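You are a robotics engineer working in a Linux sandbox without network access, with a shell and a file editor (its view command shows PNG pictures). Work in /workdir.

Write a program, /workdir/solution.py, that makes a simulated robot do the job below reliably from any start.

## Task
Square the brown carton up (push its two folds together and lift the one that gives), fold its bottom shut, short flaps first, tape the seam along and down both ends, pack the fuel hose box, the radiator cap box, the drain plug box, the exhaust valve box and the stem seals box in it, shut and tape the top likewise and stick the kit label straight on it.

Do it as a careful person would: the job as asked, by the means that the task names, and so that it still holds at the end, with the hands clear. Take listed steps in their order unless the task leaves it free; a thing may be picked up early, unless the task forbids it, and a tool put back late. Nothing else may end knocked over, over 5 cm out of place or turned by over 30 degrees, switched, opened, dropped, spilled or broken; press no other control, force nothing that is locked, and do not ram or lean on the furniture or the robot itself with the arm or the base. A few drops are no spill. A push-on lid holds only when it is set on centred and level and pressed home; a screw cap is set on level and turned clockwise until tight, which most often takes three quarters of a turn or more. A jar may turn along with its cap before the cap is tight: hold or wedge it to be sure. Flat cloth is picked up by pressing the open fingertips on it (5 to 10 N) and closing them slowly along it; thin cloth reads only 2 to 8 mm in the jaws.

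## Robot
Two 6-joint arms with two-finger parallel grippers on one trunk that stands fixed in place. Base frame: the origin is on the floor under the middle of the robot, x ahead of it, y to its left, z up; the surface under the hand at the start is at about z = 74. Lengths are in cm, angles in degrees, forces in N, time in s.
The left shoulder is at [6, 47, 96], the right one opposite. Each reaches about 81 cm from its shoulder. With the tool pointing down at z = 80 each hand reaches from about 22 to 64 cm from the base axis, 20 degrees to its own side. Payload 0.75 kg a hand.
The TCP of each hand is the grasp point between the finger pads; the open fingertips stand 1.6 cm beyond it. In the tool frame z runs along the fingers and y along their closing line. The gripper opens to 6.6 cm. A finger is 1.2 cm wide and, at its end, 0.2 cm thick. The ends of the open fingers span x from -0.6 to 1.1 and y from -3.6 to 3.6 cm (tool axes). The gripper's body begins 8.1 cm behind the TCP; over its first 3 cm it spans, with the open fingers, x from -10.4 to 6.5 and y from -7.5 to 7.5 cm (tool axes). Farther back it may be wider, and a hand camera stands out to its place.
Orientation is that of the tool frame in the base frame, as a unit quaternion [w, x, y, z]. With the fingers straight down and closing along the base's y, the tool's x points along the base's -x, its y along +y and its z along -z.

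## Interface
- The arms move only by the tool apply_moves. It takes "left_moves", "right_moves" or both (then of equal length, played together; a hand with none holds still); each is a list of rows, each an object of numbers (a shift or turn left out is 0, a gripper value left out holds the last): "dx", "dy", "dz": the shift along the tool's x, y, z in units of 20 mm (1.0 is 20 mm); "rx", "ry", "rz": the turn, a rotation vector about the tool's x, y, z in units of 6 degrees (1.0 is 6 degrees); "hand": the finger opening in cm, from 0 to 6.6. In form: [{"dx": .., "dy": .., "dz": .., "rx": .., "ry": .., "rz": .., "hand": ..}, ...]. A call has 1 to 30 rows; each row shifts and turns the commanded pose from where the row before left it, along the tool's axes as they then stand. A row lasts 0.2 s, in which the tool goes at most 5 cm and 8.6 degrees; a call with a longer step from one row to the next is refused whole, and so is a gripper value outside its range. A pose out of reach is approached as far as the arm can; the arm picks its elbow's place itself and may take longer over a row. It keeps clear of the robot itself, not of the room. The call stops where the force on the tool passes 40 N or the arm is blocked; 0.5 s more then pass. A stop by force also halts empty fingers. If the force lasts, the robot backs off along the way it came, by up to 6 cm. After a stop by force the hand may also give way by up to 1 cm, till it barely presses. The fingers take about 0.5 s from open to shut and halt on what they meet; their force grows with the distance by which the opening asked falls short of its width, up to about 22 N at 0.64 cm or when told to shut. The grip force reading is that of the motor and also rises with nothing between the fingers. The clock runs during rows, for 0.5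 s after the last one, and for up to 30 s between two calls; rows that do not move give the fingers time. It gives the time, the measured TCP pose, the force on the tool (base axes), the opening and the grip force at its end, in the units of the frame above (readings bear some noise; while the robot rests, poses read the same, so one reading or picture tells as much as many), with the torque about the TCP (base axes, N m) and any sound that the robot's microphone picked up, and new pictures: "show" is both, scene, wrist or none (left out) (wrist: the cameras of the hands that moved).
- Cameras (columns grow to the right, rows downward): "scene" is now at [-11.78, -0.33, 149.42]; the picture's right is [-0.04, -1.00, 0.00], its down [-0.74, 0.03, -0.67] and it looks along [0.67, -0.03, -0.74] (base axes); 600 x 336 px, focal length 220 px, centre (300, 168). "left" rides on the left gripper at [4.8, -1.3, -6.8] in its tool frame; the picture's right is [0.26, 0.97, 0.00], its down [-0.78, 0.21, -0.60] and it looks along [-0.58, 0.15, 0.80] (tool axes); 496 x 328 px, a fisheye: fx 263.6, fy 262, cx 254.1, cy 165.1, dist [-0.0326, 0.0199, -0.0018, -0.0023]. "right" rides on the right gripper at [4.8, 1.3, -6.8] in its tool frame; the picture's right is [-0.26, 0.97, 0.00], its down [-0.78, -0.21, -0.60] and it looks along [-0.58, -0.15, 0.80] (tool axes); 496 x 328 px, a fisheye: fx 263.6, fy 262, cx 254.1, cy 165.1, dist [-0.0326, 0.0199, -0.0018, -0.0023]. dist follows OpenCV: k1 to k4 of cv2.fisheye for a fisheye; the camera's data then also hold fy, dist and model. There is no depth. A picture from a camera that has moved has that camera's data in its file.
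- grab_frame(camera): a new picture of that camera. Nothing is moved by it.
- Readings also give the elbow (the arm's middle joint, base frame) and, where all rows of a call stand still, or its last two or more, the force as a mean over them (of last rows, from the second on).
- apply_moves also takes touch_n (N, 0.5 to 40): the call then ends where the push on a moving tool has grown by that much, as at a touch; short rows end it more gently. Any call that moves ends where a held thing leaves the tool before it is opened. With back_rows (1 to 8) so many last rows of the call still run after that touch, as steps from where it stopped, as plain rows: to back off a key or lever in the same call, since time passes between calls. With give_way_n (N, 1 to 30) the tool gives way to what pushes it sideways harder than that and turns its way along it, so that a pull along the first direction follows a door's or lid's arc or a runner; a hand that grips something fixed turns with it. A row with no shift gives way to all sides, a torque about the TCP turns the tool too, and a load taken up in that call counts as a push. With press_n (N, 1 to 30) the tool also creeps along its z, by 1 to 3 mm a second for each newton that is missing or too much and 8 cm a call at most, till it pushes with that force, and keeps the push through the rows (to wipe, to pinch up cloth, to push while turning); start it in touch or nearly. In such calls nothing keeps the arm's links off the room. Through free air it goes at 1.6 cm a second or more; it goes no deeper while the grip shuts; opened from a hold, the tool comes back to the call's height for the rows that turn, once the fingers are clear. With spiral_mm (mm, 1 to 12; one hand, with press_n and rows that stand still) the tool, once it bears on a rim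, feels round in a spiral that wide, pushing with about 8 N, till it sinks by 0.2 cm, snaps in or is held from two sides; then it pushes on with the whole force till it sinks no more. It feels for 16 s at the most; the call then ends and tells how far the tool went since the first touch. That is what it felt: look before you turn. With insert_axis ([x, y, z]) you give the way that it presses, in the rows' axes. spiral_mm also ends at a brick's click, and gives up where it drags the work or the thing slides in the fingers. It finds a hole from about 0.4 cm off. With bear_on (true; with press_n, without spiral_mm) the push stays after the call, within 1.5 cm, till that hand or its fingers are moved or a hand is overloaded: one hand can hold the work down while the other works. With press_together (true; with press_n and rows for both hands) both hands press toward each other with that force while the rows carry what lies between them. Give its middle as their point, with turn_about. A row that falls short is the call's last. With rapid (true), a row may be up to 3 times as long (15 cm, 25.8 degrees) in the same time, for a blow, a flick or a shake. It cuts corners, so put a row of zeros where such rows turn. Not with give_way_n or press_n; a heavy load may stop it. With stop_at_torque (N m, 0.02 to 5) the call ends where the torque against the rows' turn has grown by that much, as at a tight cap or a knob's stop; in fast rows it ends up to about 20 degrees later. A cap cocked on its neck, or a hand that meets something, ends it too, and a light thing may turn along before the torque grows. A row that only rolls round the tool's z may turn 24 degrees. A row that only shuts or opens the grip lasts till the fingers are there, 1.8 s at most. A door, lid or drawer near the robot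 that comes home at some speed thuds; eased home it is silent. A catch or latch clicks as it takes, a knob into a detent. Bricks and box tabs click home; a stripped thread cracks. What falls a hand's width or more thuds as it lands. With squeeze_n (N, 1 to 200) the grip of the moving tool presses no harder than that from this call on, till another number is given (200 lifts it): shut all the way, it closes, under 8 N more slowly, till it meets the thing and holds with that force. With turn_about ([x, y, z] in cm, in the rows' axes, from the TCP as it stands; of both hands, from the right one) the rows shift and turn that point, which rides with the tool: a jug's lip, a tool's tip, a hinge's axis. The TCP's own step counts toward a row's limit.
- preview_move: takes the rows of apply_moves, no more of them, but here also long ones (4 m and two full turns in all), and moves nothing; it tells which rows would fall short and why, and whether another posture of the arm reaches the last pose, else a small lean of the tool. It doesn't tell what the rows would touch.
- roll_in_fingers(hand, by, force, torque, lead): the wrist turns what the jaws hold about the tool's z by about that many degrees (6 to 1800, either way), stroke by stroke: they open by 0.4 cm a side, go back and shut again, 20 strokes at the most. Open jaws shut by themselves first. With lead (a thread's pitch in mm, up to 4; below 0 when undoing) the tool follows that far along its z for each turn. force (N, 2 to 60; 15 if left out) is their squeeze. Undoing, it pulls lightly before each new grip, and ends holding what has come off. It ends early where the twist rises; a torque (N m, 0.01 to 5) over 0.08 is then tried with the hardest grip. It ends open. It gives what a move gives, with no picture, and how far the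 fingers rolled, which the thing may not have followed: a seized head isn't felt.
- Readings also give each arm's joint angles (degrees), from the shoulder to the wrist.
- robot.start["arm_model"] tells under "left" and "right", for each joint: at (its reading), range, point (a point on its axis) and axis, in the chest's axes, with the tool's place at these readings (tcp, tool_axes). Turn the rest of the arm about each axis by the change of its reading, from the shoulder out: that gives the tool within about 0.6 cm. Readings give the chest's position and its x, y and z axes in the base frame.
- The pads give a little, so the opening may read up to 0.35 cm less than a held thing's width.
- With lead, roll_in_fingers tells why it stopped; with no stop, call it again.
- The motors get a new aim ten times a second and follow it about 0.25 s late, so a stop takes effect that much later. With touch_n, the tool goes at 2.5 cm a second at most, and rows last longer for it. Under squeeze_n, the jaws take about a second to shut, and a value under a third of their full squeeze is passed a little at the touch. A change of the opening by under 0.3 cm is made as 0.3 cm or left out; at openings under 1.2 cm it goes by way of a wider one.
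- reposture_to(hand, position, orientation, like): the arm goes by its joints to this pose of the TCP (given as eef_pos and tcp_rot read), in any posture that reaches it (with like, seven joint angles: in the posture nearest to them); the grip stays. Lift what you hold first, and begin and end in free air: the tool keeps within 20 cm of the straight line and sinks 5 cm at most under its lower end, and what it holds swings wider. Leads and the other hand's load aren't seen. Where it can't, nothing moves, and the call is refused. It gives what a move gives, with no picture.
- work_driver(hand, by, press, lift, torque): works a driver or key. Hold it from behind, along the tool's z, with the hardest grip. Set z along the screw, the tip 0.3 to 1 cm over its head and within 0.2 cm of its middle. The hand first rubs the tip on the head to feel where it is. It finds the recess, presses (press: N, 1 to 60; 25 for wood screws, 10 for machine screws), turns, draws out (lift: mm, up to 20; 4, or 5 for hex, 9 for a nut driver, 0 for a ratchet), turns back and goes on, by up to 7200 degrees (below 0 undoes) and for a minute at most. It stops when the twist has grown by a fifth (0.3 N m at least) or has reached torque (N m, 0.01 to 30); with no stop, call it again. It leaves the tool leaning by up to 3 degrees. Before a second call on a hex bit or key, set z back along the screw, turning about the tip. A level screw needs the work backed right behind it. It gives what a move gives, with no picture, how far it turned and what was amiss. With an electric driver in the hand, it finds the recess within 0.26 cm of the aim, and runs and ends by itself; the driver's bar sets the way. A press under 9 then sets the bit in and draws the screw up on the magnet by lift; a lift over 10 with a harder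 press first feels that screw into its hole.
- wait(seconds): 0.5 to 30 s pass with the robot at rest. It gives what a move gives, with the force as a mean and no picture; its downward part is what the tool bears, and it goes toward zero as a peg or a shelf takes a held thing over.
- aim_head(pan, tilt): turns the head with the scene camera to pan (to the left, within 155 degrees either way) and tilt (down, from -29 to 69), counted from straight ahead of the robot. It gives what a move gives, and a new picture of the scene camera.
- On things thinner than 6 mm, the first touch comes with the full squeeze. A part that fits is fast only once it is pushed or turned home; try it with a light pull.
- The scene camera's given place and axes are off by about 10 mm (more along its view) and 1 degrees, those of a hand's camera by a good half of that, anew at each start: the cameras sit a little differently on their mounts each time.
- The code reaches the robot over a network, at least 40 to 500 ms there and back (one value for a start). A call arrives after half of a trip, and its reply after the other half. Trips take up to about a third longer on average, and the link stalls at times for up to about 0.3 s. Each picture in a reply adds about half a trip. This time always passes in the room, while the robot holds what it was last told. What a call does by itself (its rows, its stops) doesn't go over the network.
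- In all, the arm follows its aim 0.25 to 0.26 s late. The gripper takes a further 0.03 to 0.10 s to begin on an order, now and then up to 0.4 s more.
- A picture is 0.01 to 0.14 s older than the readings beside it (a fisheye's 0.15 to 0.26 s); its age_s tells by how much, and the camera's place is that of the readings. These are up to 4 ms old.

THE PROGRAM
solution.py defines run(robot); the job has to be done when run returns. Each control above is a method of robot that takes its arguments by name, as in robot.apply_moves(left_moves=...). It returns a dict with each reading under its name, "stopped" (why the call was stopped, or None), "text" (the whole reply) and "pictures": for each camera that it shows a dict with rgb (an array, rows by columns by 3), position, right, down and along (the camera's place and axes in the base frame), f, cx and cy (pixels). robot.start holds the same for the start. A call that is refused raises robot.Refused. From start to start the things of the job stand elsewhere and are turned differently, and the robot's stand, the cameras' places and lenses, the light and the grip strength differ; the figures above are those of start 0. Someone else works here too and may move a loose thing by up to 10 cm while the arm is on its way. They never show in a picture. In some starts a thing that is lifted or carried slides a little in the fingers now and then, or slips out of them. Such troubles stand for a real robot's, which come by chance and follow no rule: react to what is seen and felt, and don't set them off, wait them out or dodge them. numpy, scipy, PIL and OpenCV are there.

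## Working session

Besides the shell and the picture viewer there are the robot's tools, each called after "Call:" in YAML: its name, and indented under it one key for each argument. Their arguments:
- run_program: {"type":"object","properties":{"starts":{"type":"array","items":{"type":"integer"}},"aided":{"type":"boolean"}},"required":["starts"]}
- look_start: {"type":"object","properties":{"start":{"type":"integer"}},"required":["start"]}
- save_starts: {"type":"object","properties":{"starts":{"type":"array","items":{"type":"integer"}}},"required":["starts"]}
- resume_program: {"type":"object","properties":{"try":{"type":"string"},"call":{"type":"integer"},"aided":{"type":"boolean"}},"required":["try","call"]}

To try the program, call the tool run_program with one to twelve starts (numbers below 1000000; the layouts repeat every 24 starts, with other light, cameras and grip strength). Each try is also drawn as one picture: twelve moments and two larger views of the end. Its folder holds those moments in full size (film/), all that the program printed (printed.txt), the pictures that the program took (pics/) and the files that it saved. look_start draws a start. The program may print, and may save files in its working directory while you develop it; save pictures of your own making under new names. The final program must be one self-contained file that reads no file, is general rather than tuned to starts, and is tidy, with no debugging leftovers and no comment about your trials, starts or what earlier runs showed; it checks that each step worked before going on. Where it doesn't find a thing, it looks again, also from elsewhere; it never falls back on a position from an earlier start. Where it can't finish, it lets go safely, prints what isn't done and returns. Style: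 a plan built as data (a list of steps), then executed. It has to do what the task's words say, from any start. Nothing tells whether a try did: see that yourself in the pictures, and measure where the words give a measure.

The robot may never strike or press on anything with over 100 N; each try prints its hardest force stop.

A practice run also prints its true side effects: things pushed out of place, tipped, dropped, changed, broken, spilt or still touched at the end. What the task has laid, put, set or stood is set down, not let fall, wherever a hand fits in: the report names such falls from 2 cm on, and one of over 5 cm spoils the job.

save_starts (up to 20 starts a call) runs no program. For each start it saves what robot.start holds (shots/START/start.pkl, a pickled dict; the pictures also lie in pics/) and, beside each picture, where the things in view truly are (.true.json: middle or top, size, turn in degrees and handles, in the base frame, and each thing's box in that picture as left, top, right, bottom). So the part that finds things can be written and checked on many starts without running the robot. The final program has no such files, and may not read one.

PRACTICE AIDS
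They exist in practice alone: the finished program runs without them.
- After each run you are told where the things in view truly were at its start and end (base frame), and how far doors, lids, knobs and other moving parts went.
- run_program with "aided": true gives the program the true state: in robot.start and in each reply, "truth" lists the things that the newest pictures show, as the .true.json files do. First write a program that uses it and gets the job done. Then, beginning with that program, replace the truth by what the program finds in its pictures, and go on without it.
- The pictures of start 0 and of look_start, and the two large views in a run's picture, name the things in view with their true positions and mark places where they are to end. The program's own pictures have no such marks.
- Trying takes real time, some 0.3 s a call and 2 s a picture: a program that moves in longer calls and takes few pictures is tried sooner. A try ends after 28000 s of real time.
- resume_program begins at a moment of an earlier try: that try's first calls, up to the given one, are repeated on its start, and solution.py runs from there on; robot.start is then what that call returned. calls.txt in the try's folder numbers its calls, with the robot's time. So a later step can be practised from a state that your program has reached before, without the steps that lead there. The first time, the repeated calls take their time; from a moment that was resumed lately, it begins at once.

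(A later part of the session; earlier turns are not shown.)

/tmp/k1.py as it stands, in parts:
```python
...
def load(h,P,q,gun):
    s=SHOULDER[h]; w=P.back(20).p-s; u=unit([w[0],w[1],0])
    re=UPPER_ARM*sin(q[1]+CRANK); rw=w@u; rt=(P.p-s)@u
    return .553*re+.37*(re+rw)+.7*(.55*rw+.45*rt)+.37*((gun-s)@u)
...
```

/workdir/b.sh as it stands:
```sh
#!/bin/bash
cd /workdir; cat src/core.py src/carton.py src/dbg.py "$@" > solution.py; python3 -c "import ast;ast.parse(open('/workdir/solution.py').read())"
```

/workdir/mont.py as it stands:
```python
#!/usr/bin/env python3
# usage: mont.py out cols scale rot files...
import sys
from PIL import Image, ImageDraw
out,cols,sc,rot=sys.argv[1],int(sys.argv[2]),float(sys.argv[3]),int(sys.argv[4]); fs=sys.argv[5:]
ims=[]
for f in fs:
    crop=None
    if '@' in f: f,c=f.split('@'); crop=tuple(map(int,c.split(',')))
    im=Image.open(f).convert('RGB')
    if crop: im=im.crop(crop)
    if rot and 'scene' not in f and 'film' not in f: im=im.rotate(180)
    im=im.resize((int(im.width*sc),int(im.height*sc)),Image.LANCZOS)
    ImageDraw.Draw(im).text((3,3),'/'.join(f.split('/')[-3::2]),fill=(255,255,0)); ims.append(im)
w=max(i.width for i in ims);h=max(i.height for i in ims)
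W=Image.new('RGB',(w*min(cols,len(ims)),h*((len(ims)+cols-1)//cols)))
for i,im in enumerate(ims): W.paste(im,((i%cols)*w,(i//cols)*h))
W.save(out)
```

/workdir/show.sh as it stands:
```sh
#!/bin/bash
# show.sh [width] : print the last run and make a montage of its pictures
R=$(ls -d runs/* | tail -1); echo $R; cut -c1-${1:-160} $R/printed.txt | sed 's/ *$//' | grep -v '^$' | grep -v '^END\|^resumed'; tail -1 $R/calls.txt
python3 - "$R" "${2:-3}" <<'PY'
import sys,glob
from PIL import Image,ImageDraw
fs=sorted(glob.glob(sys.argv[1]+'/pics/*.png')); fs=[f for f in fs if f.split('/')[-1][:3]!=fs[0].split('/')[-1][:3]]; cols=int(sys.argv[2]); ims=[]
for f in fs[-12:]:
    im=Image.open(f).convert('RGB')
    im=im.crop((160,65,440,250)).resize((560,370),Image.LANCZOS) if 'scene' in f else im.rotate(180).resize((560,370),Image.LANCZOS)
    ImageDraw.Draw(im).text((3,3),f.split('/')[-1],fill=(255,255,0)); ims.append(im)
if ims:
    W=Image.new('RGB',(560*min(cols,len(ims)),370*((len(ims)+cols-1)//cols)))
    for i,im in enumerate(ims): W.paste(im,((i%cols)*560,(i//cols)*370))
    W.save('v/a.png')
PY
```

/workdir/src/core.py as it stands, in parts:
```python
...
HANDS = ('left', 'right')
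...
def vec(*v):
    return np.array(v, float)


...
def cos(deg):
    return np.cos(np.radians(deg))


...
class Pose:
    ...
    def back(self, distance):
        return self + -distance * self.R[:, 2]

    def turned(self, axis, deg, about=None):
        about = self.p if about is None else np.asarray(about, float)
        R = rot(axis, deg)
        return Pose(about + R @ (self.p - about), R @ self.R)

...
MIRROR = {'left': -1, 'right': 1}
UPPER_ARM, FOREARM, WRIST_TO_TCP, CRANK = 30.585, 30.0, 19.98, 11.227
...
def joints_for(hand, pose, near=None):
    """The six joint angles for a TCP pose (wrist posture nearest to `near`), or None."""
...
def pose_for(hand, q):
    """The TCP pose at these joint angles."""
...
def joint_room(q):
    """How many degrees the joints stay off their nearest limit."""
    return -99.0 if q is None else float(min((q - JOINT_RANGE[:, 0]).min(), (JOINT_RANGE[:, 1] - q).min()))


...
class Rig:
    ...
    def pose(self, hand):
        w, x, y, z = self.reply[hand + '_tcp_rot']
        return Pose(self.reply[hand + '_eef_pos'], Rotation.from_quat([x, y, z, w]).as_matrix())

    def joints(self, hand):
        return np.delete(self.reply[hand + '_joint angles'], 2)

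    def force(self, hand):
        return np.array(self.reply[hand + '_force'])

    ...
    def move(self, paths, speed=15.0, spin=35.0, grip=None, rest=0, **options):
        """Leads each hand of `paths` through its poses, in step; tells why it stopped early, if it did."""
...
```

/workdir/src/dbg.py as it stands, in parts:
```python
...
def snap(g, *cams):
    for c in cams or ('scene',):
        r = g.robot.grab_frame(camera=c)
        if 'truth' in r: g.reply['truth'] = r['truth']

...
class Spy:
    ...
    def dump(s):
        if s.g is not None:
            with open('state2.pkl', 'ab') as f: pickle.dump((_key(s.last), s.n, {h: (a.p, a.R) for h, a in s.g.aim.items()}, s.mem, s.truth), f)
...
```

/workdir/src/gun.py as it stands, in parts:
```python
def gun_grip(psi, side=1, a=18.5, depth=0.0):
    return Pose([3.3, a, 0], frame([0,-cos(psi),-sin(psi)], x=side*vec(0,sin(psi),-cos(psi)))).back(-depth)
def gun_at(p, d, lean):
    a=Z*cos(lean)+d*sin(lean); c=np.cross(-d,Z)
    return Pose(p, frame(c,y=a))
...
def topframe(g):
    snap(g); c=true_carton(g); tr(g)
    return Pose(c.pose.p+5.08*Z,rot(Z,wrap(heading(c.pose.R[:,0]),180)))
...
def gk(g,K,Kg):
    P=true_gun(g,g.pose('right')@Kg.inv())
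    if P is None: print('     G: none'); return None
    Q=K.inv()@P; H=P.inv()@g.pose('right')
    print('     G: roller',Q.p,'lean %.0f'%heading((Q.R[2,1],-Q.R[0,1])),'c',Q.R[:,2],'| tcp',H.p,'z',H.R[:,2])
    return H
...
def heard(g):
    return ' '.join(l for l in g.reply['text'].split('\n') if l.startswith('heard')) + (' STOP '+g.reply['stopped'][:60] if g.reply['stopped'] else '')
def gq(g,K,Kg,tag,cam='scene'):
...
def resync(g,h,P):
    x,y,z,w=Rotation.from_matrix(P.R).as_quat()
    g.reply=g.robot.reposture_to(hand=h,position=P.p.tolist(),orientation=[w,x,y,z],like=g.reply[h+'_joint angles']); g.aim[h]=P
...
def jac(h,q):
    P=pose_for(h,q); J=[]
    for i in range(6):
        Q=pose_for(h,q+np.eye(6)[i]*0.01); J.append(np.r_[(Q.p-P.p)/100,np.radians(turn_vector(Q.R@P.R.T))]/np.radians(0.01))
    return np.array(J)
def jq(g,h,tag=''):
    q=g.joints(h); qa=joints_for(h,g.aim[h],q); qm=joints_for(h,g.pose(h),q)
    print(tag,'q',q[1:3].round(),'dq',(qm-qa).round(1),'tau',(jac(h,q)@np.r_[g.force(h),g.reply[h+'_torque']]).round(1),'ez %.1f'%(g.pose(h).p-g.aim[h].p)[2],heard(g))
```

```bash
cd /workdir && ./show.sh 200
```

```text
runs/041_start5
     T: p [ 35.51 -12.25  87.63] u [-0.9   0.43 -0.  ] w [ 0.  0. -1.] sq 90.4 bot[f91 b90 l97] top[b-2]
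     G: roller [15.74 -0.88 -5.85] lean -22 c [ 0.05 -1.    0.02] | tcp [ 3.37 18.42  0.28] z [ 0.03 -0.62 -0.79]
 q [32. 65.] dq [ 0.2  1.2 -0.6 -1.1  0.3  0.6] tau [ 0.2  0.8  0.7 -0.3  0.1  0. ] ez -1.0
(-17, -5, -25) q [37. 60.] dq [ 0.2  0.8  1.  -0.9 -0.3 -0. ] tau [ 1.5  2.8  3.3 -1.1  1.7 -0. ] ez -1.6
(-15, -5, -25) q [36. 65.] dq [-0.2  3.9 -0.4 -0.9  0.3  0.5] tau [-1.8  2.9 -0.3 -0.5 -1.9 -0. ] ez -3.8
(-15, -3, -25) q [35. 64.] dq [-0.2  3.8  0.9 -0.4 -0.3 -0.1] tau [ 0.1  4.3  2.5 -1.2 -0.1 -0. ] ez -4.3
   wait q [35. 64.] dq [-0.2  3.8  0.7 -0.5 -0.1 -0. ] tau [ 0.   4.   2.5 -1.1 -0.  -0. ] ez -4.2
(-15, -1, -25) q [35. 60.] dq [-0.1  3.6  1.1 -0.5 -0.3  0. ] tau [-0.   4.2  2.4 -1.1 -0.2 -0. ] ez -4.3
(-15, 3, -25) q [34. 51.] dq [-0.2  2.5  0.8 -0.3 -0.1 -0.2] tau [ 0.6  3.4  2.8 -1.   1.  -0. ] ez -3.0
   wait q [34. 51.] dq [-0.2  2.5  0.7 -0.5 -0.1  0. ] tau [ 0.5  3.5  2.9 -1.1  1.1 -0. ] ez -3.0
(-15, 5, -20) q [31. 51.] dq [-0.3  3.7 -0.2 -0.5  0.6  0.5] tau [-1.7  2.3 -0.4 -0.4 -1.8 -0. ] ez -3.7
(-10, 5, -10) q [13. 74.] dq [-0.4  3.4 -0.2  0.   0.4  0.5] tau [-1.2  1.3 -0.8 -0.  -1.3  0. ] ez -2.9
(0, 5, 10) q [-10.  98.] dq [-0.5  2.6 -0.2  1.   0.9 -0.3] tau [-0.4  1.8 -0.   0.  -0.4  0.1] ez -2.2
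(0, 3, 10) q [-10. 102.] dq [-0.4  2.1 -0.4  0.8  0.7 -0. ] tau [-0.3  0.2 -1.4  0.1 -0.8  0.1] ez -1.6 heard: rip
   wait q [-10. 102.] dq [-0.4  2.1 -0.3  0.7  0.5  0. ] tau [-0.1  0.3 -1.1  0.1 -0.6  0.1] ez -1.6
(0, 6, 10) q [-10.  98.] dq [-0.3  1.7  1.2  0.3  0.1  0. ] tau [ 0.   3.3  3.7 -0.   1.3  0.1] ez -2.3
380 611.2 s apply_moves
```

```bash
cd /workdir && cat > src/e2.py <<'EOF'
def main(g, mem):
    h='right'; A=g.aim[h]+2*Z
    def ud(tag):
        for v in ([0,0,2],[4,4,2],[0,0,2],[0,0,0]):
            g.move({h:A+vec(*v)},speed=5); jq(g,h,tag+str(v))
    ud('a'); resync(g,h,A); jq(g,h,'resync'); ud('b')
    K=topframe(g).turned(Z,180); Kg=gun_grip(52,-1,18.4)
    def P(x,z,l,y=0): return K@gun_at([x,y,z],X,l)@Kg
    for x,z,l in [(-17,6,-10),(-17,-5,-25),(-16.5,-5,-25),(-16,-5,-25),(-15,-5,-25),(-17,-5,-25),(-17,6,-10)]:
        g.move({h:P(x,z,l)},speed=5); jq(g,h,(x,z,l))
    print(g.reply['text'][:100],'...',g.reply['text'][-200:])
    ud('c')
EOF
./b.sh src/gun.py src/e2.py
```

```text
(no output)
```

Call:
resume_program:
  try: "041_start5"
  call: 380
  aided: true

```text
start 5: the program ran to its end; ended at 652 s after 21 calls; force stops 0; side effects: kit carton back bottom is still touched; kit tape gun is still touched; picture: runs/042_start5/film.png
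truly, at the start (base frame, cm): brown carton middle [38.5, 8.5, 74.2], turned -90.0 degrees; fuel hose box middle [31.5, 28.2, 76.0], turned 21.0 degrees; brown carton inside top [34.0, 8.5, 82.8], turned -90.0 degrees; radiator cap box middle [42.8, 32.2, 76.0], turned 180.0 degrees; drain plug box middle [57.0, 28.3, 75.3], turned -42.0 degrees; exhaust valve box middle [46.1, 44.4, 75.4], turned -96.0 degrees; stem seals box middle [26.6, 38.4, 75.1], turned 62.0 degrees; kit label middle [53.5, -40.5, 81.5], turned -90.0 degrees; brown carton back bottom flap middle [29.1, -8.5, 75.2], turned to 0.0 degrees (shut 90.0, open 0.0); brown carton back wall middle [38.5, -8.5, 75.2], turned to 178.0 degrees (shut 90.0, open 0.0); brown carton front bottom flap middle [29.1, 8.5, 74.2], turned to 0.0 degrees (shut 90.0, open 0.0); brown carton left bottom flap middle [29.5, 12.0, 74.9], turned to 0.0 degrees (shut 90.0, open 0.0); brown carton left wall middle [38.5, 12.0, 74.9], turned to 2.0 degrees (shut 90.0, open 0.0); brown carton back top flap middle [47.9, -8.5, 75.2], turned to 0.0 degrees (shut 90.0, open 0.0); brown carton front top flap middle [47.9, 8.5, 74.2], turned to 0.0 degrees (shut 90.0, open 0.0); brown carton left top flap middle [47.5, 12.0, 74.9], turned to 0.0 degrees (shut 90.0, open 0.0)
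truly, at the end (base frame, cm): brown carton middle [31.8, -20.1, 87.6], turned -26.0 degrees; fuel hose box middle [28.4, 52.1, 76.0], turned 3.0 degrees; brown carton inside top [35.6, -12.3, 92.1], turned -26.0 degrees; radiator cap box middle [40.2, 56.0, 76.0], turned -179.0 degrees; drain plug box middle [57.2, 28.6, 75.3], turned -42.0 degrees; exhaust valve box middle [45.7, 45.3, 75.4], turned -97.0 degrees; stem seals box middle [26.6, 38.4, 75.1], turned 62.0 degrees; kit label middle [53.5, -40.5, 81.5], turned -90.0 degrees; brown carton back bottom flap middle [37.4, -8.3, 92.7], turned to 90.5 degrees (shut 90.0, open 0.0); red tape gun middle [38.6, -13.2, 113.1], turned -40.0 degrees; brown carton back wall middle [39.2, -4.4, 87.6], turned to 89.7 degrees (shut 90.0, open 0.0); brown carton left bottom flap middle [28.4, -8.8, 91.9], turned to 95.7 degrees (shut 90.0, open 0.0); brown carton front bottom flap middle [33.7, -16.2, 92.7], turned to 90.6 degrees (shut 90.0, open 0.0); brown carton left wall middle [24.5, -7.0, 87.6], turned to 90.3 degrees (shut 90.0, open 0.0); brown carton right wall middle [46.5, -17.5, 87.6], turned to 90.3 degrees (shut 90.0, open 0.0); brown carton back top flap middle [39.3, -4.3, 78.3], turned to -2.5 degrees (shut 90.0, open 0.0)
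truly, parts that move: brown carton back bottom flap turns from 90 (shut) to 0 (open) degrees: 0 at the start, 0 to 90.6 on the way, 90.5 at the end; brown carton back wall turns from 90 (shut) to 0 (open) degrees: 178 at the start, 89.6 to 178 on the way, 89.7 at the end; brown carton front bottom flap turns from 90 (shut) to 0 (open) degrees: 0 at the start, 0 to 90.7 on the way, 90.6 at the end; brown carton left bottom flap turns from 90 (shut) to 0 (open) degrees: 0 at the start, 0 to 96.7 on the way, 95.7 at the end; brown carton left wall turns from 90 (shut) to 0 (open) degrees: 2 at the start, 2 to 90.4 on the way, 90.3 at the end; brown carton back top flap turns from 90 (shut) to 0 (open) degrees: 0 at the start, -2.5 to 0 on the way, -2.5 at the end; brown carton front top flap turns from 90 (shut) to 0 (open) degrees: 0 at the start, 0 to 0 on the way, 0 at the end; brown carton left top flap turns from 90 (shut) to 0 (open) degrees: 0 at the start, 0 to 0 on the way, 0 at the end
```

```bash
cd /workdir && ./show.sh 200
```

```text
runs/042_start5
a[0, 0, 2] q [-10.  88.] dq [-0.2  0.6  1.   0.2  0.2  0.2] tau [-0.2  2.8  4.1 -0.1  1.8  0.1] ez -1.3
a[4, 4, 2] q [ 1. 77.] dq [-0.   0.3  1.4  0.   0.1  0.5] tau [0.5 3.3 4.8 0.  2.3 0.1] ez -1.4
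a[0, 0, 2] q [-8. 88.] dq [-0.2  2.7 -0.   0.1  0.6  0.5] tau [-0.2  2.1  0.2  0.  -0.5  0.1] ez -2.3
a[0, 0, 0] q [-9. 92.] dq [-0.3  2.8 -0.3  0.2  0.8  0.3] tau [-0.1  2.   0.   0.1 -0.5  0.1] ez -2.2
resync q [-9. 92.] dq [-0.2  2.5  0.3  0.2  0.5  0.3] tau [-0.1  2.1 -0.   0.1 -0.6  0.1] ez -2.4
b[0, 0, 2] q [-9. 89.] dq [-0.2  1.7  1.6  0.4 -0.1 -0. ] tau [-0.4  2.8  3.4 -0.2  1.3  0.1] ez -2.6
b[4, 4, 2] q [ 0. 77.] dq [ 0.   0.3  1.7  0.1 -0.   0.3] tau [0.5 2.7 4.2 0.1 2.1 0.1] ez -1.6
b[0, 0, 2] q [-8. 88.] dq [-0.2  2.5  0.4  0.2  0.3  0.3] tau [-0.1  1.4 -0.2  0.1 -0.5  0.1] ez -2.4
b[0, 0, 0] q [-9. 92.] dq [-0.1  2.6  0.1 -0.1  0.6  0.5] tau [-0.3  1.5 -0.4  0.  -0.7  0.1] ez -2.3
     T: p [ 35.51 -12.26  87.62] u [-0.9   0.43  0.  ] w [-0.  0. -1.] sq 90.3 bot[f91 r98 b91 l96] top[]
(-17, 6, -10) q [24. 53.] dq [ 0.3  0.5  1.3 -1.3  0.   0.2] tau [ 1.4  2.6  3.3 -0.6  2.   0. ] ez -1.6 heard: snap
(-17, -5, -25) q [38. 58.] dq [ 0.1  0.9  0.7 -1.3  0.1 -0.1] tau [ 1.6  2.8  3.3 -1.1  1.8 -0. ] ez -1.6
(-16.5, -5, -25) q [38. 58.] dq [-0.2  2.3 -0.5 -1.3  0.7  0.3] tau [-1.   1.6 -0.1 -0.4 -1.  -0.1] ez -2.3
(-16, -5, -25) q [38. 60.] dq [-0.1  3.4 -0.5 -1.2  0.6  0.4] tau [-1.3  2.4 -0.2 -0.4 -1.6 -0. ] ez -3.3
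(-15, -5, -25) q [37. 64.] dq [-0.1  3.9 -0.5 -1.3  0.5  0.3] tau [-1.9  2.8 -0.2 -0.6 -1.8 -0. ] ez -3.9
(-17, -5, -25) q [38. 58.] dq [ 0.1  0.7  1.2 -0.7  0.  -0.2] tau [ 1.   2.1  2.9 -1.   1.7 -0. ] ez -1.6
(-17, 6, -10) q [28. 52.] dq [-0.3  3.7  0.5 -0.7  0.6  0.2] tau [-0.1  4.   2.6 -0.9  0.4  0. ] ez -4.1
clock: 641.6
left_eef_pos: [37.57, -5.62, 94.14]
left_tcp_rot: [0.311, 0.491, 0.791, -0.189]
left_fo ... tool's z of: [220.0, -120.0]
chest position: [0.0, -0.01, 96.0]
chest axes: [[1.0, 0.0, 0.0002], [0.0, 1.0, 0.0], [-0.0002, 0.0, 1.0]]
head pan, tilt: [-2.2, 50.5]
stops so far: 2, the hardest at 40 N
c[0, 0, 2] q [-8. 88.] dq [-0.3  2.5  0.   0.1  0.9  0.1] tau [-0.7  2.1 -0.  -0.1 -0.7  0.1] ez -2.3
c[4, 4, 2] q [ 0. 77.] dq [ 0.   0.2  1.7 -0.3  0.2  0.4] tau [1.  3.1 4.3 0.2 2.1 0.1] ez -1.5
c[0, 0, 2] q [-8. 88.] dq [ 0.   2.7 -0.  -0.3  0.7  0.6] tau [-0.1  1.9 -0.   0.1 -0.6  0.1] ez -2.3
c[0, 0, 0] q [-9. 92.] dq [-0.   2.7 -0.  -0.4  0.7  0.8] tau [ 0.   2.3  0.1  0.1 -0.6  0.1] ez -2.4
401 652.1 s apply_moves
```

```bash
cd /workdir && cat > src/e2.py <<'EOF'
def main(g, mem):
    h='right'
    K=topframe(g); Kg=gk(g,K,gun_grip(52,-1,18.4)); K=K.turned(Z,180)
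    def P(x,z,l,y=-0.7): return K@gun_at([x,y,z],X,l)@Kg
    g.move({h:[P(-8,9,0),P(7,6,30)]},speed=8); print(heard(g))
    for x,z,l in [(8,2,30),(11,2,45),(13,2,58),(14,1,62),(13.8,0,62),(13,-1,62),(12.5,-2,62),(12,-3,62),(12,-4,62),(11.5,-5,62),(11.5,-6,62),(12.5,-6,45),(13,-6,30),(16,-6,25),(20,-4,25),(24,0,20),(22,10,0)]:
        g.move({h:P(x,z,l)},speed=5); gq(g,K,Kg,f'{x,z,l}')
    g.move({h:P(0,10,0,18)}); print(heard(g)); snap(g)
EOF
./b.sh src/gun.py src/e2.py; ./dry.py 042
```

```text
dry ok, room 49
```

Call:
resume_program:
  try: "042_start5"
  call: 401
  aided: true

```text
start 5: the program ran to its end; ended at 693 s after 38 calls; force stops 0; side effects: kit carton back bottom is still touched; kit tape gun is still touched; picture: runs/043_start5/film.png
truly, at the start (base frame, cm): brown carton middle [38.5, 8.5, 74.2], turned -90.0 degrees; fuel hose box middle [31.5, 28.2, 76.0], turned 21.0 degrees; brown carton inside top [34.0, 8.5, 82.8], turned -90.0 degrees; radiator cap box middle [42.8, 32.2, 76.0], turned 180.0 degrees; drain plug box middle [57.0, 28.3, 75.3], turned -42.0 degrees; exhaust valve box middle [46.1, 44.4, 75.4], turned -96.0 degrees; stem seals box middle [26.6, 38.4, 75.1], turned 62.0 degrees; kit label middle [53.5, -40.5, 81.5], turned -90.0 degrees; brown carton back bottom flap middle [29.1, -8.5, 75.2], turned to 0.0 degrees (shut 90.0, open 0.0); brown carton back wall middle [38.5, -8.5, 75.2], turned to 178.0 degrees (shut 90.0, open 0.0); brown carton front bottom flap middle [29.1, 8.5, 74.2], turned to 0.0 degrees (shut 90.0, open 0.0); brown carton left bottom flap middle [29.5, 12.0, 74.9], turned to 0.0 degrees (shut 90.0, open 0.0); brown carton left wall middle [38.5, 12.0, 74.9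], turned to 2.0 degrees (shut 90.0, open 0.0); brown carton back top flap middle [47.9, -8.5, 75.2], turned to 0.0 degrees (shut 90.0, open 0.0); brown carton front top flap middle [47.9, 8.5, 74.2], turned to 0.0 degrees (shut 90.0, open 0.0); brown carton left top flap middle [47.5, 12.0, 74.9], turned to 0.0 degrees (shut 90.0, open 0.0)
truly, at the end (base frame, cm): brown carton middle [32.2, -20.1, 87.6], turned -25.0 degrees; fuel hose box middle [28.4, 52.1, 76.0], turned 3.0 degrees; brown carton inside top [35.9, -12.3, 92.1], turned -25.0 degrees; radiator cap box middle [40.2, 56.0, 76.0], turned -179.0 degrees; drain plug box middle [57.2, 28.6, 75.3], turned -42.0 degrees; exhaust valve box middle [45.7, 45.3, 75.4], turned -97.0 degrees; stem seals box middle [26.6, 38.4, 75.1], turned 62.0 degrees; kit label middle [53.5, -40.5, 81.5], turned -90.0 degrees; brown carton back bottom flap middle [37.6, -8.2, 92.7], turned to 90.5 degrees (shut 90.0, open 0.0); red tape gun middle [32.2, -31.1, 115.7], turned -173.0 degrees; brown carton back wall middle [39.4, -4.3, 87.6], turned to 89.7 degrees (shut 90.0, open 0.0); brown carton left bottom flap middle [28.7, -8.8, 91.9], turned to 95.7 degrees (shut 90.0, open 0.0); brown carton front bottom flap middle [34.0, -16.2, 92.7], turned to 90.5 degrees (shut 90.0, open 0.0); brown carton left wall middle [24.8, -7.0, 87.6], turned to 90.3 degrees (shut 90.0, open 0.0); brown carton back top flap middle [39.5, -4.3, 78.3], turned to -1.1 degrees (shut 90.0, open 0.0); brown carton left top flap middle [24.8, -7.1, 78.7], turned to 0.4 degrees (shut 90.0, open 0.0)
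truly, parts that move: brown carton back bottom flap turns from 90 (shut) to 0 (open) degrees: 0 at the start, 0 to 90.6 on the way, 90.5 at the end; brown carton back wall turns from 90 (shut) to 0 (open) degrees: 178 at the start, 89.6 to 178 on the way, 89.7 at the end; brown carton front bottom flap turns from 90 (shut) to 0 (open) degrees: 0 at the start, 0 to 90.6 on the way, 90.5 at the end; brown carton left bottom flap turns from 90 (shut) to 0 (open) degrees: 0 at the start, 0 to 96 on the way, 95.7 at the end; brown carton left wall turns from 90 (shut) to 0 (open) degrees: 2 at the start, 2 to 90.4 on the way, 90.3 at the end; brown carton back top flap turns from 90 (shut) to 0 (open) degrees: 0 at the start, -1.1 to 0 on the way, -1.1 at the end; brown carton front top flap turns from 90 (shut) to 0 (open) degrees: 0 at the start, 0 to 0 on the way, 0 at the end; brown carton left top flap turns from 90 (shut) to 0 (open) degrees: 0 at the start, 0 to 0.4 on the way, 0.4 at the end
```

```bash
cd /workdir && ./show.sh 200;  R=$(ls -d runs/* | tail -1); ./mont.py v/a.png 3 2.5 1 $(ls $R/pics/*png | tail -9 | sed -n '1p;3p;4p;5p;6p;9p' | sed 's/$/@220,110,400,260/')
```

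```text
runs/043_start5
     T: p [ 35.51 -12.26  87.62] u [-0.9   0.43  0.  ] w [-0.  0. -1.] sq 90.3 bot[f91 r98 b90 l96] top[]
     G: roller [1.03 0.33 4.96] lean 11 c [ 0.   -1.    0.02] | tcp [ 3.02 19.23  0.11] z [ 0.01 -0.65 -0.76]
(8, 2, 30) F[ 0.9 -0.5 -2.6] T-0.25 dK[ 0. -0.] roller[ 7.1 -0.7  2.2] lean 31 c[ 0.05  1.   -0.02]
(11, 2, 45) F[-3.4  4.  -6.8] T-0.34 dK[ 0. -0.] roller[10.5 -0.6  2.1] lean 46 c[ 0.03  1.   -0.02]
(13, 2, 58) F[-4.1  4.4 -5.3] T-0.35 dK[ 0. -0.] roller[12.8 -0.8  2. ] lean 59 c[ 0.02  1.   -0.03]
(14, 1, 62) F[-5.   4.4 -4.6] T-0.38 dK[ 0. -0.] roller[13.9 -1.1  0.9] lean 63 c[ 0.02  1.   -0.05]
(13.8, 0, 62) F[ 1.2 -0.3 -2.6] T-0.26 dK[ 0. -0.] roller[14.  -1.1  0.4] lean 63 c[ 0.01  1.   -0.05]
(13, -1, 62) F[ 3.1 -1.3 -1.2] T-0.38 dK[-0. -0.] roller[13.5 -1.1 -0.7] lean 63 c[ 0.01  1.   -0.05]
(12.5, -2, 62) F[ 3.3  0.3 -1.5] T-0.53 dK[-0. -0.] roller[13.6 -1.3 -1.8] lean 61 c[ 0.01  1.   -0.07]
(12, -3, 62) F[ 5.4 -0.8 -1.6] T-0.71 dK[-0. -0.] roller[13.5 -1.5 -3.1] lean 60 c[-0.01  1.   -0.07] heard: rip
(12, -4, 62) F[ 5.6  0.1 -0.9] T-0.67 dK[-0. -0.] roller[13.5 -1.5 -4.1] lean 60 c[-0.01  1.   -0.07]
(11.5, -5, 62) F[ 6.4  0.1 -1.4] T-0.79 dK[-0. -0.] roller[13.6 -1.6 -5.5] lean 58 c[-0.01  1.   -0.07]
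(11.5, -6, 62) F[ 6.5  0.5 -1.8] T-0.79 dK[-0. -0.] roller[13.6 -1.7 -6.3] lean 59 c[-0.01  1.   -0.07]
(12.5, -6, 45) F[ 7.3 -4.7 -5. ] T-0.29 dK[-0.1 -0. ] roller[13.8 -1.6 -7.3] lean 43 c[-0.    1.   -0.03]
(13, -6, 30) F[13.3 -5.1  2. ] T-0.65 dK[-0.2 -0.2] roller[15.4 -1.4 -6.4] lean 27 c[ 0.01  1.   -0.03]
(16, -6, 25) F[ 0.8  1.5 -5. ] T-0.29 dK[-0.2 -0.2] roller[16.4 -0.8 -7.1] lean 24 c[ 0.03  1.   -0.02]
(20, -4, 25) F[-3.6  4.8 -6.6] T-0.20 dK[-0.2 -0.2] roller[19.8 -1.  -4.3] lean 24 c[ 0.03  1.   -0.03]
(24, 0, 20) F[-4.8  4.1 -6.2] T-0.16 dK[-0.2 -0.2] roller[23.6 -0.8 -0.3] lean 20 c[ 0.02  1.   -0.02] heard: snap
(22, 10, 0) F[-0.3 -0.6 -7.9] T-0.06 dK[-0.2 -0.2] roller[21.7 -0.5  7.4] lean 0 c[0.07 1.   0.05]
439 693.0 s grab_frame
```

View /workdir/v/a.png

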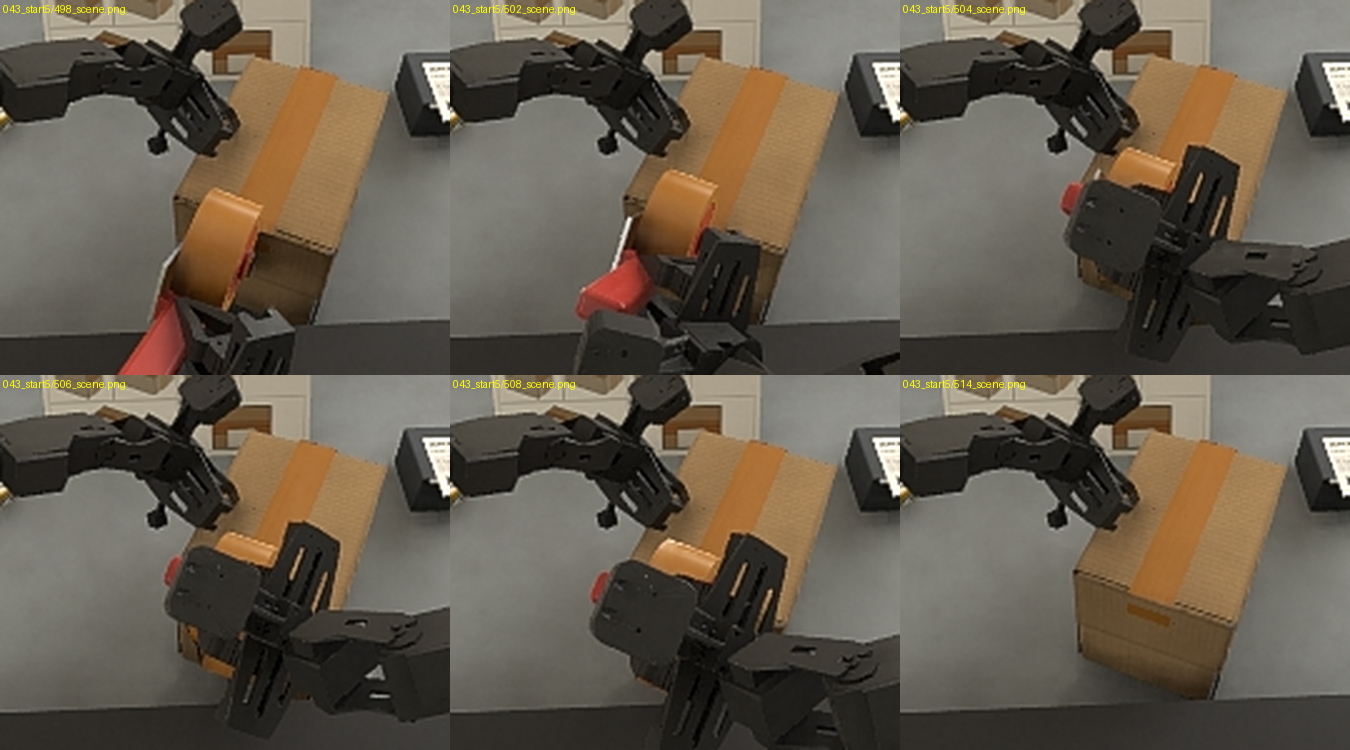

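```bash
cd /workdir && cat > src/e2.py <<'EOF'
def main(g, mem):
    rng=np.random.default_rng(1); log=[]
    lo=vec(-5,-25,35,-100,15,-120); hi=vec(45,55,135,100,105,120)
    def ok(h,q):
        P=pose_for(h,q); return P.p[2]>90 and P.back(20).p[2]>92 and 25<P.p[0]<56 and -MIRROR[h]*P.p[1]>12 and joint_room(q)>8 and q[4]>10 and P.back(12).p[2]>95
    for i in range(45):
        paths={}
        for h in HANDS:
            a=joints_for(h,g.aim[h])
            while True:
                b=lo+(hi-lo)*rng.random(6)
                qs=[a+(b-a)*(k+1)/10 for k in range(10)]
                if all(ok(h,q) for q in qs[(6 if i==0 else 0):]): break
            paths[h]=[pose_for(h,q) for q in qs]
        for k in range(5):
            before={h:joints_for(h,g.aim[h]) for h in HANDS}
            if k:
                paths={}
                for h in HANDS:
                    while True:
                        q=before[h]+rng.normal(size=6)*[0,5,5,2,1][k]
                        if ok(h,q): break
                    paths[h]=pose_for(h,q)
            g.move(paths,speed=15 if k==0 else 6)
            if g.reply['stopped'] or 'short' in g.reply['text']: print(i,k,g.reply['text'][-400:]); return
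            for h in HANDS: log.append((h,k,before[h],joints_for(h,g.aim[h]),joints_for(h,g.pose(h)),g.joints(h),g.force(h),np.array(g.reply[h+'_torque'])))
            pickle.dump(log,open('id.pkl','wb'))
    print(g.reply['text'])
EOF
./b.sh src/gun.py src/e2.py
```

```text
(no output)
```

Call:
run_program:
  starts: [5,30,77]

```text
start 5: the program ran to its end; ended at 628 s after 240 calls; force stops 0; side effects: none; picture: runs/044_start5/film.png
truly, at the start (base frame, cm): brown carton middle [38.5, 8.5, 74.2], turned -90.0 degrees; fuel hose box middle [31.5, 28.2, 76.0], turned 21.0 degrees; brown carton inside top [34.0, 8.5, 82.8], turned -90.0 degrees; radiator cap box middle [42.8, 32.2, 76.0], turned 180.0 degrees; drain plug box middle [57.0, 28.3, 75.3], turned -42.0 degrees; exhaust valve box middle [46.1, 44.4, 75.4], turned -96.0 degrees; stem seals box middle [26.6, 38.4, 75.1], turned 62.0 degrees; kit label middle [53.5, -40.5, 81.5], turned -90.0 degrees; brown carton back bottom flap middle [29.1, -8.5, 75.2], turned to 0.0 degrees (shut 90.0, open 0.0); brown carton back wall middle [38.5, -8.5, 75.2], turned to 178.0 degrees (shut 90.0, open 0.0); brown carton front bottom flap middle [29.1, 8.5, 74.2], turned to 0.0 degrees (shut 90.0, open 0.0); brown carton left bottom flap middle [29.5, 12.0, 74.9], turned to 0.0 degrees (shut 90.0, open 0.0); brown carton left wall middle [38.5, 12.0, 74.9], turned to 2.0 degrees (shut 90.0, open 0.0); brown carton back top flap middle [47.9, -8.5, 75.2], turned to 0.0 degrees (shut 90.0, open 0.0); brown carton front top flap middle [47.9, 8.5, 74.2], turned to 0.0 degrees (shut 90.0, open 0.0); brown carton left top flap middle [47.5, 12.0, 74.9], turned to 0.0 degrees (shut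 90.0, open 0.0)
truly, at the end (base frame, cm): brown carton middle [38.5, 8.5, 74.2], turned -90.0 degrees; fuel hose box middle [31.5, 28.2, 76.0], turned 21.0 degrees; brown carton inside top [34.0, 8.5, 82.8], turned -90.0 degrees; radiator cap box middle [42.8, 32.2, 76.0], turned 180.0 degrees; drain plug box middle [57.0, 28.3, 75.3], turned -42.0 degrees; exhaust valve box middle [46.1, 44.4, 75.4], turned -96.0 degrees; stem seals box middle [26.6, 38.4, 75.1], turned 62.0 degrees; kit label middle [53.5, -40.5, 81.5], turned -90.0 degrees
truly, parts that move: brown carton back bottom flap turns from 90 (shut) to 0 (open) degrees: 0 at the start, 0 to 0 on the way, 0 at the end; brown carton back wall turns from 90 (shut) to 0 (open) degrees: 178 at the start, 178 to 178 on the way, 178 at the end; brown carton front bottom flap turns from 90 (shut) to 0 (open) degrees: 0 at the start, 0 to 0 on the way, 0 at the end; brown carton left bottom flap turns from 90 (shut) to 0 (open) degrees: 0 at the start, 0 to 0 on the way, 0 at the end; brown carton left wall turns from 90 (shut) to 0 (open) degrees: 2 at the start, 2 to 2 on the way, 2 at the end; brown carton back top flap turns from 90 (shut) to 0 (open) degrees: 0 at the start, 0 to 0 on the way, 0 at the end; brown carton front top flap turns from 90 (shut) to 0 (open) degrees: 0 at the start, 0 to 0 on the way, 0 at the end; brown carton left top flap turns from 90 (shut) to 0 (open) degrees: 0 at the start, 0 to 0 on the way, 0 at the end

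start 30: the program ran to its end; ended at 627 s after 240 calls; force stops 0; side effects: none; picture: runs/044_start30/film.png
truly, at the start (base frame, cm): brown carton middle [43.5, -1.5, 74.2], turned -90.0 degrees; fuel hose box middle [44.0, 20.5, 76.0], turned -93.0 degrees; brown carton inside top [39.0, -1.5, 82.8], turned -90.0 degrees; radiator cap box middle [34.8, 38.8, 76.0], turned -96.0 degrees; drain plug box middle [62.0, 18.9, 75.3], turned -62.0 degrees; exhaust valve box middle [52.5, 25.9, 75.4], turned 75.0 degrees; stem seals box middle [42.1, 39.4, 75.1], turned 74.0 degrees; kit label middle [58.5, -50.5, 81.5], turned -90.0 degrees; brown carton front bottom flap middle [34.1, -1.5, 74.2], turned to 0.0 degrees (shut 90.0, open 0.0); brown carton left bottom flap middle [34.5, 2.0, 74.9], turned to 0.0 degrees (shut 90.0, open 0.0); brown carton back bottom flap middle [34.1, -18.5, 75.2], turned to 0.0 degrees (shut 90.0, open 0.0); brown carton left wall middle [43.5, 2.0, 74.9], turned to 2.0 degrees (shut 90.0, open 0.0); brown carton back wall middle [43.5, -18.5, 75.2], turned to 178.0 degrees (shut 90.0, open 0.0); brown carton left top flap middle [52.5, 2.0, 74.9], turned to 0.0 degrees (shut 90.0, open 0.0); brown carton front top flap middle [52.9, -1.5, 74.2], turned to 0.0 degrees (shut 90.0, open 0.0); brown carton back top flap middle [52.9, -18.5, 75.2], turned to 0.0 degrees (shut 90.0, open 0.0)
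truly, at the end (base frame, cm): brown carton middle [43.5, -1.5, 74.2], turned -90.0 degrees; fuel hose box middle [44.0, 20.5, 76.0], turned -93.0 degrees; brown carton inside top [39.0, -1.5, 82.8], turned -90.0 degrees; radiator cap box middle [34.8, 38.8, 76.0], turned -96.0 degrees; drain plug box middle [62.0, 18.9, 75.3], turned -62.0 degrees; exhaust valve box middle [52.5, 25.9, 75.4], turned 75.0 degrees; stem seals box middle [42.1, 39.4, 75.1], turned 74.0 degrees; kit label middle [58.5, -50.5, 81.5], turned -90.0 degrees
truly, parts that move: brown carton front bottom flap turns from 90 (shut) to 0 (open) degrees: 0 at the start, 0 to 0 on the way, 0 at the end; brown carton left bottom flap turns from 90 (shut) to 0 (open) degrees: 0 at the start, 0 to 0 on the way, 0 at the end; brown carton back bottom flap turns from 90 (shut) to 0 (open) degrees: 0 at the start, 0 to 0 on the way, 0 at the end; brown carton left wall turns from 90 (shut) to 0 (open) degrees: 2 at the start, 2 to 2 on the way, 2 at the end; brown carton back wall turns from 90 (shut) to 0 (open) degrees: 178 at the start, 178 to 178 on the way, 178 at the end; brown carton left top flap turns from 90 (shut) to 0 (open) degrees: 0 at the start, 0 to 0 on the way, 0 at the end; brown carton front top flap turns from 90 (shut) to 0 (open) degrees: 0 at the start, 0 to 0 on the way, 0 at the end; brown carton back top flap turns from 90 (shut) to 0 (open) degrees: 0 at the start, 0 to 0 on the way, 0 at the end

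start 77: the program ran to its end; ended at 599 s after 240 calls; force stops 0; side effects: none; picture: runs/044_start77/film.png
truly, at the start (base frame, cm): brown carton middle [38.5, 8.5, 74.2], turned -90.0 degrees; fuel hose box middle [31.5, 28.2, 76.0], turned 21.0 degrees; brown carton inside top [34.0, 8.5, 82.8], turned -90.0 degrees; radiator cap box middle [42.8, 32.2, 76.0], turned 180.0 degrees; drain plug box middle [57.0, 28.3, 75.3], turned -42.0 degrees; exhaust valve box middle [46.1, 44.4, 75.4], turned -96.0 degrees; stem seals box middle [26.6, 38.4, 75.1], turned 62.0 degrees; kit label middle [53.5, -40.5, 81.5], turned -90.0 degrees; brown carton back bottom flap middle [29.1, -8.5, 75.2], turned to 0.0 degrees (shut 90.0, open 0.0); brown carton back wall middle [38.5, -8.5, 75.2], turned to 178.0 degrees (shut 90.0, open 0.0); brown carton front bottom flap middle [29.1, 8.5, 74.2], turned to 0.0 degrees (shut 90.0, open 0.0); brown carton left bottom flap middle [29.5, 12.0, 74.9], turned to 0.0 degrees (shut 90.0, open 0.0); brown carton left wall middle [38.5, 12.0, 74.9], turned to 2.0 degrees (shut 90.0, open 0.0); brown carton back top flap middle [47.9, -8.5, 75.2], turned to 0.0 degrees (shut 90.0, open 0.0); brown carton front top flap middle [47.9, 8.5, 74.2], turned to 0.0 degrees (shut 90.0, open 0.0); brown carton left top flap middle [47.5, 12.0, 74.9], turned to 0.0 degrees (shut 90.0, open 0.0)
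truly, at the end (base frame, cm): brown carton middle [38.5, 8.5, 74.2], turned -90.0 degrees; fuel hose box middle [31.5, 28.2, 76.0], turned 21.0 degrees; brown carton inside top [34.0, 8.5, 82.8], turned -90.0 degrees; radiator cap box middle [42.8, 32.2, 76.0], turned 180.0 degrees; drain plug box middle [57.0, 28.3, 75.3], turned -42.0 degrees; exhaust valve box middle [46.1, 44.4, 75.4], turned -96.0 degrees; stem seals box middle [26.6, 38.4, 75.1], turned 62.0 degrees; kit label middle [53.5, -40.5, 81.5], turned -90.0 degrees
truly, parts that move: brown carton back bottom flap turns from 90 (shut) to 0 (open) degrees: 0 at the start, 0 to 0 on the way, 0 at the end; brown carton back wall turns from 90 (shut) to 0 (open) degrees: 178 at the start, 178 to 178 on the way, 178 at the end; brown carton front bottom flap turns from 90 (shut) to 0 (open) degrees: 0 at the start, 0 to 0 on the way, 0 at the end; brown carton left bottom flap turns from 90 (shut) to 0 (open) degrees: 0 at the start, 0 to 0 on the way, 0 at the end; brown carton left wall turns from 90 (shut) to 0 (open) degrees: 2 at the start, 2 to 2 on the way, 2 at the end; brown carton back top flap turns from 90 (shut) to 0 (open) degrees: 0 at the start, 0 to 0 on the way, 0 at the end; brown carton front top flap turns from 90 (shut) to 0 (open) degrees: 0 at the start, 0 to 0 on the way, 0 at the end; brown carton left top flap turns from 90 (shut) to 0 (open) degrees: 0 at the start, 0 to 0 on the way, 0 at the end
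```

```bash
cd /workdir && ./show.sh 200 | tail -32
```

```text
runs/044_start77
clock: 598.5
left_eef_pos: [49.24, 32.31, 140.49]
left_tcp_rot: [0.645, 0.437, 0.457, 0.429]
left_force: [-1.9, 2.3, -3.5]
left_torque: [0.0, -0.03, -0.09]
left_gripper_width: 6.6
left_grasp_force: 0.0
left_joint angles: [25.2, -14.6, 0.0, 85.2, -63.6, 16.6, -17.9]
left_elbow: [4.41, 47.78, 126.5]
right_eef_pos: [28.41, -19.28, 128.36]
right_tcp_rot: [0.248, -0.468, 0.843, 0.091]
right_force: [-2.1, -3.4, -6.4]
right_torque: [-0.07, 0.08, 0.03]
right_gripper_width: 6.6
right_grasp_force: 0.0
right_joint angles: [51.8, -6.9, 0.0, 57.5, -1.3, 98.8, -6.9]
right_elbow: [7.42, -45.18, 126.49]
left joints allow a turn about the tool's z of: [160.0, -190.0]
right joints allow a turn about the tool's z of: [180.0, -160.0]
chest position: [0.0, 0.0, 95.98]
chest axes: [[1.0, 0.0, 0.0], [0.0, 1.0, 0.0], [0.0, 0.0, 1.0]]
head pan, tilt: [0.7, 57.3]
240 598.5 s apply_moves
```

```bash
cd /workdir && cat > /tmp/id.py <<'EOF'
exec(open('/workdir/src/core.py').read()); exec(open('/workdir/src/gun.py').read())
import pickle
np.set_printoptions(precision=2,suppress=True,linewidth=170)
def grav(h,q):
    def U(q):
        P=pose_for(h,q); w=P.back(20).p[2]; e=96+UPPER_ARM*cos(q[1]+CRANK)
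        return 0.0981*(.553*e+.37*(e+w)+.7*(.55*w+.45*P.p[2]))
    return np.array([-(U(q+np.eye(6)[i]*.01)-U(q))/np.radians(.01) for i in range(6)])
for s in (5,30,77):
    L=pickle.load(open(f'/workdir/runs/044_start{s}/id.pkl','rb'))
    for h in HANDS:
        D=[e for e in L if e[0]==h]; mv=np.array([e[3]-e[2] for e in D]); dq=np.array([e[4]-e[3] for e in D]); G=np.array([grav(h,e[3]) for e in D])
        out=f'{s} {h[0]} '
        for i in range(6):
            m=np.abs(mv[:,i])>3; sg=np.sign(mv[m,i]); A=np.c_[np.ones(m.sum()),-sg]
            if i in(1,2): A=np.c_[A,G[m,i]/5,-sg*np.abs(G[m,i])/5]
            c=np.linalg.lstsq(A,dq[m,i],rcond=None)[0]; out+=f'| {c} r{np.std(A@c-dq[m,i]):.2f} '
        print(out)
    print('   read-ik',np.mean([e[5]-e[4] for e in D],0),np.std([e[5]-e[4] for e in D],0))
    # force model
    Xs=[];Ys=[]
    for e in D:
        J=jac(h,e[4]); Xs.append(e[4]-e[3]); Ys.append(J@np.r_[e[6],e[7]])
    Xs=np.array(Xs);Ys=np.array(Ys)
    for i in range(6):
        A=np.c_[np.ones(len(Xs)),Xs[:,i],G[:,i]]; c=np.linalg.lstsq(A,Ys[:,i],rcond=None)[0]; print('   tau',i,c,'res %.2f of %.2f'%(np.std(A@c-Ys[:,i]),np.std(Ys[:,i])),end='')
    print()
EOF
python3 /tmp/id.py
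```

```text
5 l | [-0.26  0.05] r0.51 | [0.05 0.44 0.42 0.55] r0.59 | [-2.34 -1.99  3.38  3.96] r1.03 | [0.57 0.36] r1.14 | [0.43 0.35] r0.60 | [-0.17  0.15] r1.30 
5 r | [-0.82 -0.05] r0.82 | [-0.81  0.39  0.68  0.6 ] r0.35 | [-0.56 -0.13  1.96  0.97] r0.53 | [1.18 0.45] r1.06 | [0.09 0.24] r0.62 | [-0.34  0.17] r0.67 
   read-ik [-0.01  0.01 -0.01  0.    0.02 -0.04] [0.06 0.06 0.09 0.11 0.09 0.1 ]
   tau 0 [ 1.20e-02 -9.03e-04  1.98e+08] res 0.46 of 0.46   tau 1 [ 0.74  0.46 -0.09] res 0.60 of 0.71   tau 2 [ 1.06  0.86 -0.48] res 0.98 of 1.14   tau 3 [-0.02  0.02  0.07] res 0.26 of 0.26   tau 4 [-0.08  0.05  0.26] res 0.77 of 0.78   tau 5 [3.46e-03 1.03e-02 1.00e+08] res 0.03 of 0.03
30 l | [-0.38  0.08] r0.60 | [0.15 0.42 0.39 0.59] r0.62 | [-2.34 -2.01  3.12  3.99] r1.09 | [0.74 0.37] r1.24 | [0.39 0.37] r0.62 | [-0.28  0.12] r1.41 
30 r | [-0.56  0.02] r0.58 | [-0.68  0.45  0.56  0.62] r0.38 | [-1.27 -0.46  3.02  1.54] r0.59 | [0.79 0.46] r0.82 | [0.19 0.27] r0.55 | [-0.24  0.23] r0.60 
   read-ik [-0.    0.01 -0.01 -0.    0.01 -0.04] [0.05 0.06 0.09 0.12 0.08 0.11]
   tau 0 [ 6.83e-03 -2.40e-03  9.62e+08] res 0.44 of 0.44   tau 1 [ 0.61  0.52 -0.05] res 0.56 of 0.71   tau 2 [ 1.62  0.6  -0.6 ] res 0.88 of 0.98   tau 3 [-0.02  0.03  0.11] res 0.23 of 0.24   tau 4 [-0.08  0.06  0.23] res 0.70 of 0.70   tau 5 [-6.90e-04  4.63e-03 -9.86e+08] res 0.03 of 0.03
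77 l | [0.13 0.09] r0.41 | [0.44 0.29 0.28 0.68] r0.67 | [-2.55 -2.27  3.31  4.4 ] r1.22 | [0.13 0.47] r1.31 | [0.51 0.37] r0.61 | [-0.06  0.14] r1.49 
77 r | [-0.76 -0.04] r0.76 | [-0.71  0.43  0.59  0.61] r0.38 | [-0.98 -0.09  2.48  1.  ] r0.61 | [1.16 0.53] r1.14 | [0.14 0.21] r0.64 | [-0.39  0.25] r0.61 
   read-ik [ 0.    0.01 -0.01  0.    0.01 -0.05] [0.05 0.05 0.09 0.12 0.09 0.12]
   tau 0 [ 3.86e-02  2.74e-02 -8.76e+09] res 0.49 of 0.49   tau 1 [ 0.62  0.42 -0.07] res 0.65 of 0.74   tau 2 [ 1.62  0.79 -0.64] res 1.01 of 1.18   tau 3 [-0.02  0.02  0.07] res 0.26 of 0.26   tau 4 [-0.07  0.    0.28] res 0.81 of 0.81   tau 5 [ 2.92e-03  1.42e-03 -3.30e+08] res 0.03 of 0.03
```

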